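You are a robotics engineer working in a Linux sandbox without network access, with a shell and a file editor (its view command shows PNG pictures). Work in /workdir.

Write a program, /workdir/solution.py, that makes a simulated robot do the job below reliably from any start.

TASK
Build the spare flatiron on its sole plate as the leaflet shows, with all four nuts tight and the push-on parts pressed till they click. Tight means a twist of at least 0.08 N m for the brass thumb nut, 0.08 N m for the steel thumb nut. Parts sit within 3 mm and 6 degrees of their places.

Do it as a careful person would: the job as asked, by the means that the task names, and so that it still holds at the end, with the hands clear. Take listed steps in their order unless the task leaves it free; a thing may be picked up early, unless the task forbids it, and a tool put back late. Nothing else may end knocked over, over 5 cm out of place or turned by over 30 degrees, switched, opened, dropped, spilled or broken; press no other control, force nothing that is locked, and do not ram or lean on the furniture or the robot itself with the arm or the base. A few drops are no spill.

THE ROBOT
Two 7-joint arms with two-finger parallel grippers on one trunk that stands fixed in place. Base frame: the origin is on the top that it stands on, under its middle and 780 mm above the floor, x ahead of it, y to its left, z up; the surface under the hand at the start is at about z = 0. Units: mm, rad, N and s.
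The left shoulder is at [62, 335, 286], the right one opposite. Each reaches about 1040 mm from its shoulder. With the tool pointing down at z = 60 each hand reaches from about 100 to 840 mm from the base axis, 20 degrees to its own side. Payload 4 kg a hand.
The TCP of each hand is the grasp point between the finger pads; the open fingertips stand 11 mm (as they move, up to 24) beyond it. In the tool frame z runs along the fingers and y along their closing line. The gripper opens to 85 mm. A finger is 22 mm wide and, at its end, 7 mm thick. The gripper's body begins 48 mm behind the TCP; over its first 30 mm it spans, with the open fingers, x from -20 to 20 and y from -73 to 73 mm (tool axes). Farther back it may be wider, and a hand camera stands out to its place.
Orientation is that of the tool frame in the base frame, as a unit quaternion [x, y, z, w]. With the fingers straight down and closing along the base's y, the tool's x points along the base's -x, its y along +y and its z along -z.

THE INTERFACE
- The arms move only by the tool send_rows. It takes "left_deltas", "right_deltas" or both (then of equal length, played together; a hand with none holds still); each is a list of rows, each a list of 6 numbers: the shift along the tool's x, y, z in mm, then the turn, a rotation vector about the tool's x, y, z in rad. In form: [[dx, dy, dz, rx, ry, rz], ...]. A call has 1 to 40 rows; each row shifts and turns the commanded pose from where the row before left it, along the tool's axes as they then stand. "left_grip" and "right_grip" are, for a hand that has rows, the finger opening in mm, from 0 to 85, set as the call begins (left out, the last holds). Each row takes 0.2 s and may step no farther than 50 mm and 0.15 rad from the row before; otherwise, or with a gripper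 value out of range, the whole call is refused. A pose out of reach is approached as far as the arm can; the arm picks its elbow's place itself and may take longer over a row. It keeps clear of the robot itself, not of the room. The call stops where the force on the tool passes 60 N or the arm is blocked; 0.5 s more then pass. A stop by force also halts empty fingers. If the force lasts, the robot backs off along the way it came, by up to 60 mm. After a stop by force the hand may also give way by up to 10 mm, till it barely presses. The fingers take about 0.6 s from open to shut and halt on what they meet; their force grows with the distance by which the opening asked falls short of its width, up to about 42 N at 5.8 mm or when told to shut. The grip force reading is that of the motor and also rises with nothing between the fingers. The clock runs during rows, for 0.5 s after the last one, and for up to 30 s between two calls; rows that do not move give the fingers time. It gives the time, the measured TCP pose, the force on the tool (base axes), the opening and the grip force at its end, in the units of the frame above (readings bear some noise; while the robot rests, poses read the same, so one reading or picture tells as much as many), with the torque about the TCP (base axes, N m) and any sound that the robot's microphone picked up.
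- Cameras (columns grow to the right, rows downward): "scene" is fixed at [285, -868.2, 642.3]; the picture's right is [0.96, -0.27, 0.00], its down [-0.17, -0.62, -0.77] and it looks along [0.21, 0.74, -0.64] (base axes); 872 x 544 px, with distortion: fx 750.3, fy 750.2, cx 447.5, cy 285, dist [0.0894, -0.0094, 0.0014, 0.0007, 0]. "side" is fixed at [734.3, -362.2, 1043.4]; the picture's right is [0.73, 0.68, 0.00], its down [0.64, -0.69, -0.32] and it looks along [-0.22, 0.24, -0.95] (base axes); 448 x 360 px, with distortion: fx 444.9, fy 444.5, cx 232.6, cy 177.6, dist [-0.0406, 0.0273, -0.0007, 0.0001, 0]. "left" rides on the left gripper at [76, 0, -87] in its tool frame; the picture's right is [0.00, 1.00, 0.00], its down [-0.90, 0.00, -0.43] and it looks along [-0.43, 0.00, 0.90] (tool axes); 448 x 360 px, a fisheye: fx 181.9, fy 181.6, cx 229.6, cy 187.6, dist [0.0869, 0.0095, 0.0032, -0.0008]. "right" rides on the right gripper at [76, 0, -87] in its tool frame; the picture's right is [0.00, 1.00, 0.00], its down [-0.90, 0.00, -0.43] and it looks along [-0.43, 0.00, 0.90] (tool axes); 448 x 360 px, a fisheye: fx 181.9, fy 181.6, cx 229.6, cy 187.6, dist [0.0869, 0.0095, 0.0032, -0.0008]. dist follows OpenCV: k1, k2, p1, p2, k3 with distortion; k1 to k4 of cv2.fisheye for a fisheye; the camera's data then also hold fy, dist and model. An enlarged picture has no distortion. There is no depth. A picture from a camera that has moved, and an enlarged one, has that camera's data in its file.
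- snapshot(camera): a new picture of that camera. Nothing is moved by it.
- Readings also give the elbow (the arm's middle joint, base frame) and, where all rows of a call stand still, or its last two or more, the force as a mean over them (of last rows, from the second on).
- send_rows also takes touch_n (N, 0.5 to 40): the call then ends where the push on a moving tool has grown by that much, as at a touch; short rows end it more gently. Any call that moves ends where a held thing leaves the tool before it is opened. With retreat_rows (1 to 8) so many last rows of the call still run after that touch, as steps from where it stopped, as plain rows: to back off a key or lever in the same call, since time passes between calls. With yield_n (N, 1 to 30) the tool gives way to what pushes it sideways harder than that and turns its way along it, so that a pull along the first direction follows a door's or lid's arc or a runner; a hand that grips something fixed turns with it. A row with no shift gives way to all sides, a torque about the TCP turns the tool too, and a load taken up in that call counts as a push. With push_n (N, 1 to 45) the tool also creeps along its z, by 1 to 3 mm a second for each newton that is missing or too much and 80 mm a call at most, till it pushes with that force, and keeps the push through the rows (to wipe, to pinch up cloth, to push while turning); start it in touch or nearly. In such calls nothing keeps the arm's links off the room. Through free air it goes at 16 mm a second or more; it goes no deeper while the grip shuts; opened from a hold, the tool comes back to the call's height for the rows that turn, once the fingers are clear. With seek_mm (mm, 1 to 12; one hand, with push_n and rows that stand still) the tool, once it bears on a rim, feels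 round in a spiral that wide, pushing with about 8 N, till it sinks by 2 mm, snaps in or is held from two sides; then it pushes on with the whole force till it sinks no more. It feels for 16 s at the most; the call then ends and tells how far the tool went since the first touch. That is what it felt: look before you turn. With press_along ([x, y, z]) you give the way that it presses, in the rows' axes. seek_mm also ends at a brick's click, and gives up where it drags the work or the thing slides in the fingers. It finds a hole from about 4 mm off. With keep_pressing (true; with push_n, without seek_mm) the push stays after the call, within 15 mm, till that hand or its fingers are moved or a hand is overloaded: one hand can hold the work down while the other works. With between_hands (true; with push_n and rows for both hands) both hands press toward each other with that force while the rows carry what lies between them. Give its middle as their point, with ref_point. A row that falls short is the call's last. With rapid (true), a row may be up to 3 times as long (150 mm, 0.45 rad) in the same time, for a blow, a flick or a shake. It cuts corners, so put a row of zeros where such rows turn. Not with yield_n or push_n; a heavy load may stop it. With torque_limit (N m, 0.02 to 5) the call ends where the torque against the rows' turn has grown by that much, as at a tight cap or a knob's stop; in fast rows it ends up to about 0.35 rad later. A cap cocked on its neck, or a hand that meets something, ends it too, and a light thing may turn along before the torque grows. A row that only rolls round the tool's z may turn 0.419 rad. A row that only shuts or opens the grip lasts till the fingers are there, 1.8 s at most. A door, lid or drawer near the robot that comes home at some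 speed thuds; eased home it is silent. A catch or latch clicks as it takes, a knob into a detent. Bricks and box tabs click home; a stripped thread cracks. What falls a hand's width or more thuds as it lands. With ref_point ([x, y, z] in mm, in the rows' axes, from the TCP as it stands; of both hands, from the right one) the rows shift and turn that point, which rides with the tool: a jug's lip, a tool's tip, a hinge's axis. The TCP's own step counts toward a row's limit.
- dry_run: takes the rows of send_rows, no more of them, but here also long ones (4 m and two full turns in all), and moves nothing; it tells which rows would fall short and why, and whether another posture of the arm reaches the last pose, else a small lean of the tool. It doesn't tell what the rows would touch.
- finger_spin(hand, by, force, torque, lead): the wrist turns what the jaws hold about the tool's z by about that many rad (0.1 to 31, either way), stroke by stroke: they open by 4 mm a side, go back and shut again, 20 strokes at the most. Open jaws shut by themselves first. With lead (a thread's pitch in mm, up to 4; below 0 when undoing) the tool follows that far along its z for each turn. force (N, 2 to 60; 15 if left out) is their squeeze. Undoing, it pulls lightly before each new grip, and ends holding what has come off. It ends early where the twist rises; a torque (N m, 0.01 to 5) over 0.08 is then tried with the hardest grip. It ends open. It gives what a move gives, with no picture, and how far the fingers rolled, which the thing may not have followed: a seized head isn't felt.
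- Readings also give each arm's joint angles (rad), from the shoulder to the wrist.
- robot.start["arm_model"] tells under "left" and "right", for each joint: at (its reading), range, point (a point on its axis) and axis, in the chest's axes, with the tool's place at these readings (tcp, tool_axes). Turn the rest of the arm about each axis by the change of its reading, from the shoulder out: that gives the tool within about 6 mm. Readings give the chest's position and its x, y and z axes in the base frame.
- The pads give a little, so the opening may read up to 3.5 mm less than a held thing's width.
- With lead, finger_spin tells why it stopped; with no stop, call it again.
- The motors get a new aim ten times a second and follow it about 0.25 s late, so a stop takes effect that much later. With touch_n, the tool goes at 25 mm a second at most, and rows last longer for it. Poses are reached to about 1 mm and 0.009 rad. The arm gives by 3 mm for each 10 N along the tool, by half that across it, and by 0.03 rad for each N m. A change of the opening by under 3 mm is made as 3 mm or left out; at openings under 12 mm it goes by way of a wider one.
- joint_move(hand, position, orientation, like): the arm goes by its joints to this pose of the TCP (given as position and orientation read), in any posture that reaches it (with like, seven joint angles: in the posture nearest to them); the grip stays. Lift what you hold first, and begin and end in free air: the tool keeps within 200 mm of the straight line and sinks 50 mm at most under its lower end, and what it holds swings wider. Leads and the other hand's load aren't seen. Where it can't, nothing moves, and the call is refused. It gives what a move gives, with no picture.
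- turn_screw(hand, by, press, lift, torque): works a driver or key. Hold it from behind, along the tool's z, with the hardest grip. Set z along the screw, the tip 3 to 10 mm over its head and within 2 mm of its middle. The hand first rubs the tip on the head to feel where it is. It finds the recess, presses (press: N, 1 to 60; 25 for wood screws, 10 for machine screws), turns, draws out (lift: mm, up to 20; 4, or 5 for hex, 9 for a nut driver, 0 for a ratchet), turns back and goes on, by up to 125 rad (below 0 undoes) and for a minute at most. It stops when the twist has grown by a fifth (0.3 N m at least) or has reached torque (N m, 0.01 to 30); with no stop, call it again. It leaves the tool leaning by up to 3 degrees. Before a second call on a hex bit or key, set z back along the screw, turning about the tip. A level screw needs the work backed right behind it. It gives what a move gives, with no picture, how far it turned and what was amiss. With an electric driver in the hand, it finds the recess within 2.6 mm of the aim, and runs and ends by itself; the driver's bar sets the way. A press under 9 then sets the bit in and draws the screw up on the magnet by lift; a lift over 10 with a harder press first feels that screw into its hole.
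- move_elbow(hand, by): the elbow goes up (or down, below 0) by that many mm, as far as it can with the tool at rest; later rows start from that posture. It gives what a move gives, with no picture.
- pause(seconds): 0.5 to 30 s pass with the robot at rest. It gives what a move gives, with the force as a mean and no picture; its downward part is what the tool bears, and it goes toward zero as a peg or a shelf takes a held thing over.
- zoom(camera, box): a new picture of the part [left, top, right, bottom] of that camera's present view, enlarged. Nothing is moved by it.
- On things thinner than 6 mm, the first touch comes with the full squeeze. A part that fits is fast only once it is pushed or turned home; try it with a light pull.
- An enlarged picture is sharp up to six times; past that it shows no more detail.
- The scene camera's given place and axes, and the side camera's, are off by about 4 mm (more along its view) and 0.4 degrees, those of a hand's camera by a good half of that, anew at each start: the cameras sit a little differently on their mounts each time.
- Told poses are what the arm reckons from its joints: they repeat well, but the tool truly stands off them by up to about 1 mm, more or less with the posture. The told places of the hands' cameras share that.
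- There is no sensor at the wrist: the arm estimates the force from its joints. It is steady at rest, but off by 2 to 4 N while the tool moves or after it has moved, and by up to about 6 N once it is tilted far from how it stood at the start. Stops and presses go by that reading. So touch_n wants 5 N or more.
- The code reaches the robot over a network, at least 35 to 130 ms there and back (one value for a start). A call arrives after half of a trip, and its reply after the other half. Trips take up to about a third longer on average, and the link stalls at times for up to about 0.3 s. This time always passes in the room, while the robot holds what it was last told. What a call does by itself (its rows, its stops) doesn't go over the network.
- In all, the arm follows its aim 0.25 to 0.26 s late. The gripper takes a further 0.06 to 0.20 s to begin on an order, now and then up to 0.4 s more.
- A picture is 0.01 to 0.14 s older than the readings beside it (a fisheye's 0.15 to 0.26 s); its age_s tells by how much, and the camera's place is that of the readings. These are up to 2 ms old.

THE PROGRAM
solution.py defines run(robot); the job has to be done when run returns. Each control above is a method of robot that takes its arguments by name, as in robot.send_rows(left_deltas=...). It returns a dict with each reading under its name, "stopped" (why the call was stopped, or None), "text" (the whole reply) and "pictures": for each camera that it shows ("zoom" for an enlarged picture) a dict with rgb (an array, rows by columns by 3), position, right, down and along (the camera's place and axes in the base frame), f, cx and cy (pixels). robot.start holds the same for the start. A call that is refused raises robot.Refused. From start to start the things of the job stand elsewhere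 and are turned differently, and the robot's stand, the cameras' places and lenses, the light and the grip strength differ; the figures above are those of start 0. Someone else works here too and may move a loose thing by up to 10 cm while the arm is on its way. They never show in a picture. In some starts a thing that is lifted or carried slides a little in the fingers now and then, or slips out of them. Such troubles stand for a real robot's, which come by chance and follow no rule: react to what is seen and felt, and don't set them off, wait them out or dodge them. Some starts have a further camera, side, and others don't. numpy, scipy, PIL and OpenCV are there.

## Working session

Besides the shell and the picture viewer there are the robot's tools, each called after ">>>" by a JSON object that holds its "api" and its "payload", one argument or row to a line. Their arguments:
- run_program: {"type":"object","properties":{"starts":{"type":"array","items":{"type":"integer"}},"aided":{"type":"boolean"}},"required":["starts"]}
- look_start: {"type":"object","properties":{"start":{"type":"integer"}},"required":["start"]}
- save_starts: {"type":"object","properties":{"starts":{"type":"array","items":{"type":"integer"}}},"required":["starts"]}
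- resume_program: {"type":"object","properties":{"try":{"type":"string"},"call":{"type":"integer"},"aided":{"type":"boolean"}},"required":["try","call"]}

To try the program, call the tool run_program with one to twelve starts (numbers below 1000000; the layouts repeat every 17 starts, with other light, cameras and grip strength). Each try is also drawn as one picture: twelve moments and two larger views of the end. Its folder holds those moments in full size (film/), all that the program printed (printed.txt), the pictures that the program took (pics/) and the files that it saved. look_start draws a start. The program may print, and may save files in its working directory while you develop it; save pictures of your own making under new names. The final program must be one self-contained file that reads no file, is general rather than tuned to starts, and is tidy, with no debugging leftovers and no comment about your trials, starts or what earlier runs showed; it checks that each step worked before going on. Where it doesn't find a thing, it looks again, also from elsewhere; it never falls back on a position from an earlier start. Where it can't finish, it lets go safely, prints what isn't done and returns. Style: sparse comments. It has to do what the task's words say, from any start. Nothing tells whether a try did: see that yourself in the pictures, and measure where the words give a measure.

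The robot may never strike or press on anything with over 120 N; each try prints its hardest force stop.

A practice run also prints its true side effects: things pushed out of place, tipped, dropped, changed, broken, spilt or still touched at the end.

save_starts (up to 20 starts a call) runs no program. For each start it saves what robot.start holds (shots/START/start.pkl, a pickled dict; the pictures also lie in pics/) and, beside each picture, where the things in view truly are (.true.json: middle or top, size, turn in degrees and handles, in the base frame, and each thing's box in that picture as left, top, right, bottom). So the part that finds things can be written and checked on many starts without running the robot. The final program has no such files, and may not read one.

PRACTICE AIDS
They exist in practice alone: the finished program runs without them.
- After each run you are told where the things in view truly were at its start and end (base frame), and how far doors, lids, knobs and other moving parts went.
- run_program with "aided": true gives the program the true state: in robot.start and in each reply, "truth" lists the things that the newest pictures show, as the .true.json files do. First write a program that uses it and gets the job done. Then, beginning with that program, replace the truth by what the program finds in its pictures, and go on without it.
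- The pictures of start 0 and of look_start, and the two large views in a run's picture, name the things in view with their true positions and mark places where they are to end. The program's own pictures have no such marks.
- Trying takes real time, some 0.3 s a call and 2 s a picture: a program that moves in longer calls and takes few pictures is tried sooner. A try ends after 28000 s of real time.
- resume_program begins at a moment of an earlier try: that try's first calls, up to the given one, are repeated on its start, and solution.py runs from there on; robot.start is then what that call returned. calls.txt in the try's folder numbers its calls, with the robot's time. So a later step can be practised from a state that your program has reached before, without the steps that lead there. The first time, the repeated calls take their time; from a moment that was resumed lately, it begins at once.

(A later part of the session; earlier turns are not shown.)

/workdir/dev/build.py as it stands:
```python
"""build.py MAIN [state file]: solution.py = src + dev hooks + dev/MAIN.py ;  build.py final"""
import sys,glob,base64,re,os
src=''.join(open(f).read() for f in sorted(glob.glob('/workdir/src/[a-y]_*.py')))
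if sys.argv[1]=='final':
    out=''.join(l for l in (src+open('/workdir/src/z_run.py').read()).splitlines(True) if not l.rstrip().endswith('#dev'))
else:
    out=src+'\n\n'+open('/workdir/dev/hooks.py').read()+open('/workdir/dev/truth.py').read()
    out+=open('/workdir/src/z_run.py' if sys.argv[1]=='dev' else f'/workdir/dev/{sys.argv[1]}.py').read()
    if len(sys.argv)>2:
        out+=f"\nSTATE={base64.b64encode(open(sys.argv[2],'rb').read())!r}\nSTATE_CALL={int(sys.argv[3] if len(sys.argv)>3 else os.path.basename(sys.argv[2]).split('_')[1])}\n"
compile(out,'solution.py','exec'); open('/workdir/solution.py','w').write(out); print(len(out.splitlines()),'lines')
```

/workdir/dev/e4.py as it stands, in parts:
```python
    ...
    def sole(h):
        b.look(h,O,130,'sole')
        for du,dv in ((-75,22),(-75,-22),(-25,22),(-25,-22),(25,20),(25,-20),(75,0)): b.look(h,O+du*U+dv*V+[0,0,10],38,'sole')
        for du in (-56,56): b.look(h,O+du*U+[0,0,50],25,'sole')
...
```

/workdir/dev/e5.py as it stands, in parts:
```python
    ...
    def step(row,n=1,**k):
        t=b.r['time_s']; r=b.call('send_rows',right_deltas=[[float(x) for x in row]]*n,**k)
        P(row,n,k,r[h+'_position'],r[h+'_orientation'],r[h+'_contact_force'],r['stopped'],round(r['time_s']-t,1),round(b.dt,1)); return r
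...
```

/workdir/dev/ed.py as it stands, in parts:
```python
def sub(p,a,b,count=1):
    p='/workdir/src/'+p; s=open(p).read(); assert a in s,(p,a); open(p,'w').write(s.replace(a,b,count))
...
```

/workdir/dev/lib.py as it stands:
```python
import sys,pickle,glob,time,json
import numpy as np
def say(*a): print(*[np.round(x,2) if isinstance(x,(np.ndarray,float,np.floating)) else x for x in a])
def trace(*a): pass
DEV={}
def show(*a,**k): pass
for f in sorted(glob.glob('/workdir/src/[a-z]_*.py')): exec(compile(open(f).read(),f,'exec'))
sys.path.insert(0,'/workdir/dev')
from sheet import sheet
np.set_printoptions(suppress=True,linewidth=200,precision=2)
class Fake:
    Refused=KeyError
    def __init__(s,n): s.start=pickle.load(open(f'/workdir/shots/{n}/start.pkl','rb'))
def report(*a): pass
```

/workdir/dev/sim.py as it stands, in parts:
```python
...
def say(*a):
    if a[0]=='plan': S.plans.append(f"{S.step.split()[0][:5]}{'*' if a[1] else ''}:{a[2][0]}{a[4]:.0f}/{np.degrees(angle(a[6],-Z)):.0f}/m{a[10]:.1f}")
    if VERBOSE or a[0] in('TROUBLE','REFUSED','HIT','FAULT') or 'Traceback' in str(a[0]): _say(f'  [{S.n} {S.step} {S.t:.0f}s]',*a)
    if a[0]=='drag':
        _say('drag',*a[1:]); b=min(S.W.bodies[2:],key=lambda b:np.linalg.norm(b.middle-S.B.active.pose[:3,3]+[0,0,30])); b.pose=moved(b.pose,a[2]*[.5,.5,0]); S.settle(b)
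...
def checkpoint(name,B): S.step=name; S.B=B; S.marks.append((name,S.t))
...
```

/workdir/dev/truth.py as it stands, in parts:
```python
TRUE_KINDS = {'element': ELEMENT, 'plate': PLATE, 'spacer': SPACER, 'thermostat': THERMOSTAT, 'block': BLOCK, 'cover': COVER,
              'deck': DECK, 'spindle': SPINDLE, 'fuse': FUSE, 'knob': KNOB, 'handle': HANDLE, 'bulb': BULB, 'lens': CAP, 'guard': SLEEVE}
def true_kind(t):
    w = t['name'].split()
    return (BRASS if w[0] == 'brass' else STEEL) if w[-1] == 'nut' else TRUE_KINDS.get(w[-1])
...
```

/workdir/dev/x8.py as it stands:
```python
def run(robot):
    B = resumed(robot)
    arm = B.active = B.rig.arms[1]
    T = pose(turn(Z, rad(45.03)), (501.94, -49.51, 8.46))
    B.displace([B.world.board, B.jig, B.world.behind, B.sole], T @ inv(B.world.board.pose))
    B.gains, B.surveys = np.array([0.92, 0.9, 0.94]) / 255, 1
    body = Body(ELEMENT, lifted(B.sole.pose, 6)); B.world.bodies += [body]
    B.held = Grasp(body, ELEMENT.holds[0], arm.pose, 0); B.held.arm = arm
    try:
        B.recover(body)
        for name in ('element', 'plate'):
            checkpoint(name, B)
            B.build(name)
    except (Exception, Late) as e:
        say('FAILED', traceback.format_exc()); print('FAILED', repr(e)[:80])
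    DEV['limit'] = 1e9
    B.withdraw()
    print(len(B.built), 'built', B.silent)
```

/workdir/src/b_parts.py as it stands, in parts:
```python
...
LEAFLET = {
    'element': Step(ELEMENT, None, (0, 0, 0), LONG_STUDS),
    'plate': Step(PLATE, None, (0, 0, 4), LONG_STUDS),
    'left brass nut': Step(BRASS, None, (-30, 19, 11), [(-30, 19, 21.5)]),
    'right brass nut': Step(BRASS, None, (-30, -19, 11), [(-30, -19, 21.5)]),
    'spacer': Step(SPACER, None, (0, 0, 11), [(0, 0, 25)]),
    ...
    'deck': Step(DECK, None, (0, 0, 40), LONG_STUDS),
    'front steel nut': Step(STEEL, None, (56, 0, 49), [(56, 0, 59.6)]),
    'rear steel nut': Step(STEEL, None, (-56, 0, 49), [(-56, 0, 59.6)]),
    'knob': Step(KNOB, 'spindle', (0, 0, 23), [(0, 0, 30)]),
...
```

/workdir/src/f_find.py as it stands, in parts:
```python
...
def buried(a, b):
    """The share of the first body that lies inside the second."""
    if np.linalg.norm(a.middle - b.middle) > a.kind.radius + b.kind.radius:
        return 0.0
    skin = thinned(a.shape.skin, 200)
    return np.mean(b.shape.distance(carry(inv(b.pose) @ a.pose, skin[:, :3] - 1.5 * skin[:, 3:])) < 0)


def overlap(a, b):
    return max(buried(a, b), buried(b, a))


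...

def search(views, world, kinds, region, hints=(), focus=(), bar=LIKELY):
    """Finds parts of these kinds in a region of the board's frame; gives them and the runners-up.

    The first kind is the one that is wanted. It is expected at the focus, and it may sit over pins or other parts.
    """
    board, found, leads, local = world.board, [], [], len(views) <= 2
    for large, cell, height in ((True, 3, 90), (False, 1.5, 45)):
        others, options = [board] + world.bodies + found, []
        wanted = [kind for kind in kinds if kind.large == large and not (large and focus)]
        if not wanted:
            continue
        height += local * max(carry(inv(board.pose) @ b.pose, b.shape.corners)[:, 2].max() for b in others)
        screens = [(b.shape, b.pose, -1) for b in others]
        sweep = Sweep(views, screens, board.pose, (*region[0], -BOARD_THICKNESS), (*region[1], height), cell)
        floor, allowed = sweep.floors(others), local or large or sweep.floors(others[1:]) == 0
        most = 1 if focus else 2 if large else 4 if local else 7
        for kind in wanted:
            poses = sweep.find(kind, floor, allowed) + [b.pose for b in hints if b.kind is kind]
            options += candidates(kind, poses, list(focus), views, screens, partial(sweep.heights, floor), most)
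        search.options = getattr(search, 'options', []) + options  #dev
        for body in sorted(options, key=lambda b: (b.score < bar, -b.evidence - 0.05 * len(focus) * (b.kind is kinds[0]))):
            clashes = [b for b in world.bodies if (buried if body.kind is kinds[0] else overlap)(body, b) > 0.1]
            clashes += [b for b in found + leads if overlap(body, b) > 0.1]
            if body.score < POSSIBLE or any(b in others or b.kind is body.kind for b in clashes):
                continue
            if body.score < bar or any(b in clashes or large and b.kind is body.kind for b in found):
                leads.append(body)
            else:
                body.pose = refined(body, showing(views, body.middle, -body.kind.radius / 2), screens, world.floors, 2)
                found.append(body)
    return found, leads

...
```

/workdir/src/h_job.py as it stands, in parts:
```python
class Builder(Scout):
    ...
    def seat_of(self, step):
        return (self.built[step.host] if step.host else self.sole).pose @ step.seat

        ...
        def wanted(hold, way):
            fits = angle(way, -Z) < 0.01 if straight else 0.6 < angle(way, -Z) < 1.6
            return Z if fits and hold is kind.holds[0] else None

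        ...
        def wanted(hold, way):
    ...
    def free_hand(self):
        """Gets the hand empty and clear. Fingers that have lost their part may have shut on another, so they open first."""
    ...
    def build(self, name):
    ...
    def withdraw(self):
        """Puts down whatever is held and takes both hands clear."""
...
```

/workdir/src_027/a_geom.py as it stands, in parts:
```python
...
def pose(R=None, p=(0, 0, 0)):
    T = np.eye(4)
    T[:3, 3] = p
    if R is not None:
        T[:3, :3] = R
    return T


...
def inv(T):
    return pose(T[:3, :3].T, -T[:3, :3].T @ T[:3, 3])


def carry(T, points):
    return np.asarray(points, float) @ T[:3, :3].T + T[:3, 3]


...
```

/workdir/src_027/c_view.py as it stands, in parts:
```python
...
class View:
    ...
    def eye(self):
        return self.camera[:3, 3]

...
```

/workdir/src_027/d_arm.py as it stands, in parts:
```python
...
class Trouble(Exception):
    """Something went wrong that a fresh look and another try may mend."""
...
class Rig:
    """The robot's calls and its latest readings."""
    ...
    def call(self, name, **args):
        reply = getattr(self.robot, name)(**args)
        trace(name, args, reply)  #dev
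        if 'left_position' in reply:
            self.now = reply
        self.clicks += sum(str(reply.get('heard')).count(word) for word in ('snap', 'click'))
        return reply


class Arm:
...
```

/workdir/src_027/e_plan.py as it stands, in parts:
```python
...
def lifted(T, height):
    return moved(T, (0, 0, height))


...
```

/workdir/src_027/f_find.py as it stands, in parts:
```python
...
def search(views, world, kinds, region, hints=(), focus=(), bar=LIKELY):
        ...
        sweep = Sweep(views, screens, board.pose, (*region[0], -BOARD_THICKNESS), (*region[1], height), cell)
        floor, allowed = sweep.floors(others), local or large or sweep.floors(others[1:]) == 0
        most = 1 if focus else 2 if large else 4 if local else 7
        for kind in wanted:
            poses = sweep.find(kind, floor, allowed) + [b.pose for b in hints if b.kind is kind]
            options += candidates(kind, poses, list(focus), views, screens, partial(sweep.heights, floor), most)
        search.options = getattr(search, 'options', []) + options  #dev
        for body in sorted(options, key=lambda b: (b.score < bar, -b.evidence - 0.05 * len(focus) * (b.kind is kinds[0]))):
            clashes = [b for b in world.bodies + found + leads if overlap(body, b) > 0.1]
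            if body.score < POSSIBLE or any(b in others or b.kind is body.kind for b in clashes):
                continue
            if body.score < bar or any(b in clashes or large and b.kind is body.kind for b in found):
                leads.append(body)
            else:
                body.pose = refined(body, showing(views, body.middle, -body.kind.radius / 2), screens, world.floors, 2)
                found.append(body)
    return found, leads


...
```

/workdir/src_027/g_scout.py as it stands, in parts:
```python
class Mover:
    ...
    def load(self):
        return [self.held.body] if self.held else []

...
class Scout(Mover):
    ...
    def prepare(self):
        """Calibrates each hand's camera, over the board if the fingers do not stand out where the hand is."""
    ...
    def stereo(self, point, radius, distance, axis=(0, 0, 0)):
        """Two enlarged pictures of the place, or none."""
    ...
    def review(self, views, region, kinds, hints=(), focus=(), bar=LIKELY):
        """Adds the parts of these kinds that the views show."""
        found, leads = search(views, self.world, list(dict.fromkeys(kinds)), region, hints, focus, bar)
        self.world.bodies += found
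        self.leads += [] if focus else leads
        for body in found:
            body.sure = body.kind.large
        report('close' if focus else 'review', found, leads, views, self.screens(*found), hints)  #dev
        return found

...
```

```bash
cd /workdir; export OMP_NUM_THREADS=1 OPENBLAS_NUM_THREADS=1; cat > /tmp/e3.py <<'EOF'
exec(open('/workdir/dev/ed.py').read())
sub('f_find.py', '''    The first kind is the one that is wanted. It is expected at the focus, and it may sit over pins or other parts.
''', '''    The first kind is the wanted one. It is expected at the focus, and it may sit over the iron's pins and parts.
''')
sub('f_find.py', '''            clashes = [b for b in world.bodies if (buried if body.kind is kinds[0] else overlap)(body, b) > 0.1]
            clashes += [b for b in found + leads if overlap(body, b) > 0.1]
''', '''            clashes = [b for b in world.bodies + found + leads
                       if (buried(body, b) > 0.3 if body.kind is kinds[0] and b in iron else overlap(body, b) > 0.1)]
''')
sub('f_find.py', 'def search(views, world, kinds, region,', 'def search(views, world, iron, kinds, region,')
sub('g_scout.py', 'search(views, self.world, list(', 'search(views, self.world, self.iron, list(')
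EOF
python3 /tmp/e3.py; grep -n "search(" dev/*.py | cut -c1-140; cat dev/sim.py | head -150
```

```text
dev/elbows.py:12:        rows=re.search(r'(\d+) rows',m[3]); rows=int(rows[1]) if rows else 0
dev/lab.py:7:        m=re.search(r'views #(\d+) pick',l)
dev/scores.py:7:        m=re.search(r'===== (.*) real',l)
dev/scores.py:9:        m=re.search(r'\] pins \[.*\] \[.*\] (\S+) \d',l)
dev/scores.py:11:        m=re.search(r'\] inspect \[.*\] \[.*\] (\S+)',l)
dev/scores.py:13:        m=re.search(r'\] measure .*float64\(([\d.]+)\)',l)
dev/scores.py:15:        m=re.search(r'\]   held \[.*\] \[.*\] (\S+) ',l)
dev/sim.py:202:def search(views,world,kinds,region,hints=(),focus=(),bar=LIKELY):
dev/snaps.py:12:        m=re.search(r'press \d+ \[\s*(\S+)\s+(\S+)\s+(\S+?)\s*\]',l)
dev/t_find.py:9:    W=World([],B); W.bodies=known; F,leads=search(V,W,ALL,np.array([[-440,-225],[440,180]]),False); line=f' leads {len(leads
dev/t_review.py:16:    F,L=search(V,W,ALL,(m-h,m+h),[Body(globals()[k],T) for k,T in r.get('hints',[])],[point]*bool(close))
dev/t_s2.py:12:    W=World([],B); W.bodies=[Body(JIG,B),Body(SOLE,B@SOLE_PLACE)]; F,leads=search(V,W,list(dict.fromkeys(ALL)),np.array([[-44
dev/t_survey.py:12:    W=World([],B); W.bodies=[Body(JIG,B),Body(SOLE,B@SOLE_PLACE)]; F,leads=search(V,W,list(dict.fromkeys(ALL)),np.array([
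"""sim.py LAYOUT[:seed[:faults]] ...: whole job on a kinematic robot with truth-based perception and a swept collision check"""
exec(open('/workdir/dev/lib.py').read()); exec(open('/workdir/dev/truth.py').read())
import traceback, os, resource
VERBOSE=os.environ.get('V'); S=None; BLANK=np.zeros((448,448,3),np.uint8)
_say=say
def say(*a):
    if a[0]=='plan': S.plans.append(f"{S.step.split()[0][:5]}{'*' if a[1] else ''}:{a[2][0]}{a[4]:.0f}/{np.degrees(angle(a[6],-Z)):.0f}/m{a[10]:.1f}")
    if VERBOSE or a[0] in('TROUBLE','REFUSED','HIT','FAULT') or 'Traceback' in str(a[0]): _say(f'  [{S.n} {S.step} {S.t:.0f}s]',*a)
    if a[0]=='drag':
        _say('drag',*a[1:]); b=min(S.W.bodies[2:],key=lambda b:np.linalg.norm(b.middle-S.B.active.pose[:3,3]+[0,0,30])); b.pose=moved(b.pose,a[2]*[.5,.5,0]); S.settle(b)
def nut_truth(*a): pass
def checkpoint(name,B): S.step=name; S.B=B; S.marks.append((name,S.t))
class Refused(Exception): pass
class Sim:
    Refused=Refused
    def __init__(s,n,seed,faults):
        global S; S=s
        s.n,s.rng,s.faults,s.t,s.step,s.marks,s.hits,s.calls,s.picks=n,np.random.default_rng(seed),faults,0,'',[],[],Counter(),Counter()
        s.plans=[]; s.start=Fake(n).start; s.now={k:v for k,v in s.start.items() if k!='pictures'}
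        rig=Rig(s); s.arms={a.side:a for a in rig.arms}
        global sight_board; sight_board=lambda rig:np.eye(4)
        s.W=W=true_world(rig,shot_truth(n)).world
        s.sole=W.bodies[0]
        KINDS={st.kind.name:st.kind for st in LEAFLET.values()}; f=f'/workdir/dev/seen/{n}.pkl'
        if os.path.exists(f):
            F,L=pickle.load(open(f,'rb')); L=[(KINDS[k],W.board.pose@inv(F)@T,sc) for k,T,sc in L]
            W.bodies=[b for b in W.bodies if b.kind not in(CAP,SLEEVE)]+[Body(k,max([l for l in L if l[0] is k],key=lambda l:l[2])[1]) for k in (CAP,SLEEVE) if any(l[0] is k for l in L)]
            for b in W.bodies[2:]:
                for k,T,sc in L:
                    t=angle(T[:3,2],Z)
                    if k is b.kind and b.tilt>.05 and np.linalg.norm(carry(T,k.middle)-b.middle)<4 and min(abs(t-b.tilt),abs(np.pi-t-b.tilt))<.25: b.pose=pose(T[:3,:3],b.middle-T[:3,:3]@k.middle); break
        for k in (CAP,SLEEVE):
            if not any(b.kind is k for b in W.bodies):
                b=Body(k,np.eye(4)); W.bodies.append(b); s.scatter(b,carry(W.board.pose,(0,-60,0)),330,min(rests(k),key=lambda R:abs(R[2,2])))
        for b in W.bodies[2:]:
            if b.kind is HANDLE and b.tilt>.5: s.settle(b)
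        sight_board=lambda rig:moved(W.board.pose,[*s.rng.normal(0,3,2),0],[0,0,s.rng.normal(0,.01)])
        s.T={k:a.pose for k,a in s.arms.items()}; s.q={k:a.reading('joint angles') for k,a in s.arms.items()}
        s.w={k:85. for k in s.arms}; s.held={k:None for k in s.arms}; s.on={}; s.elbow={k:a.reading('elbow') for k,a in s.arms.items()}
    def settle(s,b): b.pose=resting(b.kind,at_rest(b.kind,b.pose[:3,:3]),np.r_[b.middle[:2],s.W.floor(b.middle)])
    def scatter(s,b,p,span,R):
        for _ in range(500):
            b.pose=pose(turn(Z,s.rng.uniform(0,7))@R,p+[*s.rng.uniform(-span,span,2),0]); s.settle(b)
            loc=carry(inv(s.W.board.pose),b.middle)
            if abs(loc[0])<360 and -150<loc[1]<100 and s.W.clearance(b.pose[None],b.kind.balls,bodies=[o for o in s.W.bodies if o is not b],cap=30)[0]>12: return
        raise RuntimeError('no place')
    def ik(s,side,T,q):
        Q,room,el,_=(v[0] for v in s.arms[side].solve(T[None],rad(np.arange(-80,81,4))))
        cost=np.abs(Q-q); 
        if abs(q[1])<.35: cost[:,:3]*=.2
        if abs(q[5])<.3: cost[:,[4,6]]*=.2
        c=np.where(room>0,np.square(cost).sum(1)+.02*np.tile(rad(np.arange(-80,81,4)),2)**2,99); k=c.argmin()
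        return (Q[k],el[k]) if room[k]>0 and cost[k].max()<1 else None
    def reply(s,stopped=None,**k):
        for side in s.arms:
            s.now.update({f'{side}_position':s.T[side][:3,3].tolist(),f'{side}_orientation':Rotation.from_matrix(s.T[side][:3,:3]).as_quat().tolist(),
              f'{side}_width':s.w[side],f'{side}_joint angles':s.q[side].tolist(),f'{side}_elbow':list(s.elbow[side])})
        return {**s.now,'stopped':stopped,'text':'',**k}
    def dry_run(s,**a):
        s.calls['dry']+=1; s.t+=.15; (key,rows),=a.items(); side=key[:-7]; T,q=s.T[side],s.q[side]
        assert len(rows)<=40
        for r in rows:
            n=int(max(np.linalg.norm(r[:3])/40,np.linalg.norm(r[3:])/.14))+1
            for i in range(1,n+1):
                o=s.ik(side,T@pose(turn(np.array(r[3:])*i/n),np.array(r[:3])*i/n),q)
                if o is None: return {'text':'short'}
                q=o[0]
            T=T@pose(turn(r[3:]),r[:3])
        return {'text':'ok'}
    def seat(s,b):
        """the leaflet step and true seat that the body is over"""
        for name,st in LEAFLET.items():
            if st.kind is b.kind and (not st.host or st.host in s.on) and s.on.get(name,b) is b:
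                F=(s.on[st.host] if st.host else s.sole).pose@st.seat
                if np.linalg.norm((F-b.pose)[:2,3])<2.5 and b.tilt<.06: return name,st,F
    def check(s,side,poses,widths,what):
        h=s.held[side]; poses=np.array(poses); widths=np.round(np.array(widths)/2)*2; others=[b for b in s.W.bodies if not h or b is not h[0]]
        for w in set(widths):
            P=poses[widths==w]; B=gripper_balls(w,w)
            for b in [s.W.board,s.W.behind]+others:
                if b is not s.W.board and b is not s.W.behind and np.linalg.norm(P[:,:3,3]-b.middle,axis=1).min()>b.kind.radius+330: continue
                c=s.W.clearance(P,B,bodies=[b],cap=1); own=np.linalg.norm(P[c.argmin(),:3,3]-b.middle)<b.kind.radius+22 and b.kind is getattr(LEAFLET.get(s.step),'kind',0)
                if c.min()<(-2.5 if own else -.6): s.hit(f'{side} hand w{w:.0f} vs {b.kind.name} {c.min():.1f} at {P[c.argmin(),:3,3].round()} tool {P[c.argmin(),:3,2].round(1)}')
        if h:
            b=h[0]; P=poses@inv(h[1]); keep=b.pose; pts=thinned(b.shape.skin[:,:3],400); pts=np.c_[pts,0*pts[:,0]]
            free=[]
            for T in P: b.pose=T; free.append(not s.seat(b))
            b.pose=keep; P=P[free]
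            for o in [s.W.board,s.W.behind]+others if len(P) else []:
                c=s.W.clearance(P,pts,bodies=[o],cap=1)
                if c.min()<-1.5 and np.linalg.norm((P[c.argmin()]-h[2])[:2,3])>2: s.hit(f'{b.kind.name} vs {o.kind.name} {c.min():.1f} {what}')
    def hit(s,m):
        if not s.hits or s.hits[-1].split()[:5]!=m.split()[:5]: say('HIT',m,[f.name for f in traceback.extract_stack() if '/src/' in f.filename][-5:-2])
        s.hits.append(m)
    def shut(s,side,goal):
        T=s.T[side]
        if s.held[side]:
            if goal>s.w[side]:
                b=s.held[side][0]; s.held[side]=None; s.release(b); s.w[side]=goal
            return
        s.w[side],old=goal,s.w[side]
        if goal>=old: return
        for b in s.W.bodies[2:]:
            p=carry(inv(T)@b.pose,np.vstack([b.shape.skin[:,:3],b.shape.corners])); p=p[(np.abs(p[:,0])<11)&(p[:,2]<tip(min(85,max(goal,12))))&(p[:,2]>-15)&(np.abs(p[:,1])<old/2+1)]
            if len(p) and np.ptp(p[:,1])>goal:
                w=np.ptp(p[:,1]); p=p[p[:,2]<tip(w)]
                if not len(p): continue
                s.w[side]=w=np.ptp(p[:,1])
                if b.kind.fit=='screw' and b in s.on.values(): s.nut=b; return
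                b.pose=moved(b.pose,-T[:3,1]*(p[:,1].max()+p[:,1].min())/2)
                s.held[side]=(b,inv(b.pose)@T,b.pose); s.on={k:v for k,v in s.on.items() if v is not b}; s.picks[s.step]+=1; return
    def release(s,b):
        o=s.seat(b)
        if o and (b.pose-o[2])[2,3]<o[1].rise+1:
            s.on[o[0]]=b; yaw=heading(b.pose[:3,0]); b.pose=pose(turn(Z,yaw),o[2][:3,3]+[0,0,5.3*(b.kind.fit=='screw')])
        else:
            gap=carry(b.pose,b.shape.corners)[:,2].min()-9
            if gap>6: say('HIT',f'{b.kind.name} let go {gap:.0f} over the board'); s.hits.append('drop')
            s.settle(b)
    def send_rows(s,touch_n=None,**a):
        s.calls['rows']+=1
        side='left' if 'left_deltas' in a else 'right'; rows=a[f'{side}_deltas']; T=s.T[side]; stopped=None
        if not 0<len(rows)<=40: raise Refused('rows')
        for r in rows:
            if np.linalg.norm(r[:3])>50 or np.linalg.norm(r[3:])>(.419 if not any(r[:5]) else .15): raise Refused(f'step {r}')
        w0=s.w[side]; s.nut=None if a.get(f'{side}_grip',0)>w0 else getattr(s,'nut',None)
        if f'{side}_grip' in a: s.shut(side,a[f'{side}_grip'])
        poses,widths,k=[T],[w0],0; s.t+=.65
        for r in rows:
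            r=np.array(r); n=int(max(np.linalg.norm(r[:3])/(.5 if touch_n else 4),np.linalg.norm(r[3:])/.05))+1; A=T; s.t+=max(.2,np.linalg.norm(r[:3])/25*bool(touch_n))
            if r.any():
                o=s.ik(side,A@pose(turn(r[3:]),r[:3]),s.q[side])
                if o is None: say('HIT','fell short',[f.name for f in traceback.extract_stack() if '/src/' in f.filename][-5:-2]); s.hits.append('short'); break
                s.q[side],s.elbow[side]=o
            h=s.held[side]
            for i in range(1,n+1):
                T=A@pose(turn(r[3:]*i/n),r[:3]*i/n); poses.append(T); widths.append(w0+(s.w[side]-w0)*np.clip((k+i/n-1)/3,0,1))
                if h: h[0].pose=T@inv(h[1])
                if touch_n and T[2,3]<poses[-2][2,3]:
                    if h:
                        o=s.seat(h[0]); c=carry(h[0].pose,h[0].shape.corners)
                        if o and (h[0].pose-o[2])[2,3]<{'screw':5.3,'push':1,'loose':0}[h[0].kind.fit] or (c[:,2]-s.W.floor(c,0)).min()<0 or s.W.clearance(T[None],gripper_balls(round(s.w[side]),round(s.w[side])),bodies=[s.W.board])[0]<0: stopped='touch'
                    elif s.w[side]<3 and s.W.clearance(T[None],gripper_balls(0,0),bodies=s.W.bodies)[0]<0: stopped='touch'
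                if stopped: break
            if s.nut is not None and r[5]>0:
                F=s.seat(s.nut)[2]; s.nut.pose[2,3]=max(F[2,3],s.nut.pose[2,3]-r[5]/2/np.pi*.8); s.nut.turns=getattr(s.nut,'turns',0)+r[5]/2/np.pi
            k+=1
            if h and not stopped and np.linalg.norm(r[:3])>10 and s.rng.random()<.006*s.faults:
                say('FAULT','drop',h[0].kind.name); s.check(side,poses,widths,''); poses,widths=[T],widths[-1:]; s.held[side]=None; s.w[side]=0; stopped='the held thing left the tool'
                R=rests(h[0].kind); s.scatter(h[0],h[0].middle,60+h[0].kind.radius,R[s.rng.integers(len(R))])
```

```bash
cd /workdir; export OMP_NUM_THREADS=1 OPENBLAS_NUM_THREADS=1; sed -i 's/^def search(views,world,kinds,/def search(views,world,iron,kinds,/' dev/sim.py; cat dev/truth.py | head -30; python3 - <<'EOF'
import pickle, numpy as np
keys={}
for n in range(17):
    s=pickle.load(open(f'/workdir/shots/{n}/start.pkl','rb')); keys[n]=[*s['left_position'],*s['right_position']]
K=np.array(list(keys.values())); D=np.linalg.norm(K[:,None]-K,axis=-1)+np.eye(17)*1e9; print(D.min())
names=['element','plate','left brass nut','right brass nut','spacer','thermostat','spindle','block','fuse','cover','deck','front steel nut','rear steel nut','knob','handle','bulb','sleeve','cap']
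plans=[]
for g in range(3):
    for ph in ('descent','hover','sight','between'):
        p={n:ph for n in names[6*g:6*g+6]}
        if ph=='sight':
            for n in ('element','plate','handle'): p.pop(n,None)
        if ph=='between' and g==0: p['element']='sight'
        plans.append(p)
starts=[1,2,3,4,5,6,7,8,11,12,13,15]
open('/workdir/dev/x9.py','w').write(f"SCHEDULE = {[(keys[n],p) for n,p in zip(starts,plans)]!r}\n"+'''
def run(robot):
    s = robot.start; key = np.r_[s['left_position'], s['right_position']]
    plan = dict(min(SCHEDULE, key=lambda e: np.linalg.norm(e[0] - key))[1]); say('schedule', plan)
    DEV['seen'] = s.get('truth') or []
    B = Builder(Rig(robot)); B.prepare()
    state = dict(name=None, seating=False, sights=0)
    def slip(phase):
        arm = B.held.arm; plan.pop(state['name'])
        say('SLIP', state['name'], phase, (inv(B.seat_of(LEAFLET[state['name']])) @ arm.pose @ inv(B.held.inner))[:3, 3])
        move(arm, grip=arm.width + 9, still=3); move(arm, grip=0, still=4)
    def due(phase): return state['seating'] and B.held and plan.get(state['name']) == phase
    move, travel, seat, check, recover = Arm.move, B.travel, B.seat, B.check_hold, B.recover
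    def move2(arm, *poses, **o):
        if due('descent') and o.get('touch_n') == 6:
            move(arm, lifted(poses[0], 4 + 0.7 * LEAFLET[state['name']].rise), step=3, touch_n=6); slip('descent')
        return move(arm, *poses, **o)
    def travel2(arm, goal, **o):
        state['sights'] += 1
        if due('between') and state['sights'] == 2:
            travel(arm, pose(goal[:3, :3], 0.6 * arm.aim[:3, 3] + 0.4 * goal[:3, 3])); slip('between'); raise Trouble('the part left the fingers')
        travel(arm, goal, **o)
        if due('sight'): slip('sight')
    def seat2(step):
        state.update(seating=True, sights=0)
        try: return seat(step)
        finally: state['seating'] = False
    def check2():
        if due('hover'): slip('hover')
        return check()
    def recover2(step, body):
        recover(step, body)
        for t in DEV.get('seen', []):
            if true_kind(t) is step.kind: say('   truly', t['name'], carry(inv(B.sole.pose), np.array(t['centre'], float)), t['tilt'], t['yaw'])
    Arm.move, B.travel, B.seat, B.check_hold, B.recover = move2, travel2, seat2, check2, recover2
    names = list(LEAFLET); wanted = list(plan); last = names.index(wanted[-1])
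    skip = [] if last < 6 else ['left brass nut', 'right brass nut'] + (['block', 'fuse'] if last > 11 else [])
    for name in names[:last + 1]:
        if name in skip: continue
        state['name'], t0 = name, DEV['t']; DEV['limit'] = t0 + 800; DEV['t0'] = time.time()
        checkpoint(name, B)
        try:
            B.build(name)
            if name in wanted: say('RESULT', name, 'ok', round(DEV['t'] - t0))
        except (Exception, Late) as e:
            say('RESULT', name, 'FAILED', repr(e)[:80], '' if isinstance(e, (Late, Hopeless)) else traceback.format_exc()); print('FAILED', name)
            DEV['limit'] = 1e9
            show('failed ' + name, B.stereo(carry(B.sole.pose, (0, 0, 50)), 140, 200), [])
            if name not in ('left brass nut', 'right brass nut', 'fuse', 'knob', 'sleeve'): break
            B.free_hand()
    DEV['limit'] = 1e9
    B.withdraw()
''')
print(starts)
EOF
python3 dev/build.py x9
```

```text
TRUE_KINDS = {'element': ELEMENT, 'plate': PLATE, 'spacer': SPACER, 'thermostat': THERMOSTAT, 'block': BLOCK, 'cover': COVER,
              'deck': DECK, 'spindle': SPINDLE, 'fuse': FUSE, 'knob': KNOB, 'handle': HANDLE, 'bulb': BULB, 'lens': CAP, 'guard': SLEEVE}
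def true_kind(t):
    w = t['name'].split()
    return (BRASS if w[0] == 'brass' else STEEL) if w[-1] == 'nut' else TRUE_KINDS.get(w[-1])
def true_poses(t):
    k = true_kind(t)
    out = []
    for sign in ((1, -1) if t['tilt'] > 3 else (1,)):
        R = turn(Z, rad(t['yaw'])) @ turn(X, sign * rad(t['tilt']))
        out.append(pose(R, np.array(t['centre']) - R @ k.middle))
    return k, out
def shot_truth(n):
    T = {}
    for f in glob.glob(f'/workdir/shots/{n}/pics/*.true.json'):
        t = json.load(open(f))
        for x in (t if isinstance(t, list) else t['things']): T[(x['name'], tuple(x['centre']))] = x
    return list(T.values())
def true_world(rig, things):
    el = [t for t in things if 'element' in t['name']][0]
    o = np.array(el['centre']) - [244, -152, 18]; o[2] = 0
    I = pose(turn(Z, rad(45)), np.array([477, -25, 16]) + o)
    world = World(rig.arms, I @ inv(SOLE_PLACE))
    sole, jig = Body(SOLE, I), Body(JIG, world.board.pose)
    world.bodies = [sole, jig]
    for t in things:
        k, Ts = true_poses(t)
        if 3 < t['tilt'] < 60:
            p = carry(inv(world.board.pose), t['centre']); a = int(np.argmax(np.abs(p[:2]) - BOARD_HALF))
            out = world.board.pose[:3, a] * np.sign(p[a]); R = turn(np.cross(Z, out), rad(t['tilt'])) @ turn(Z, rad(t['yaw']))
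38.955230714244294
[1, 2, 3, 4, 5, 6, 7, 8, 11, 12, 13, 15]
2613 lines
```

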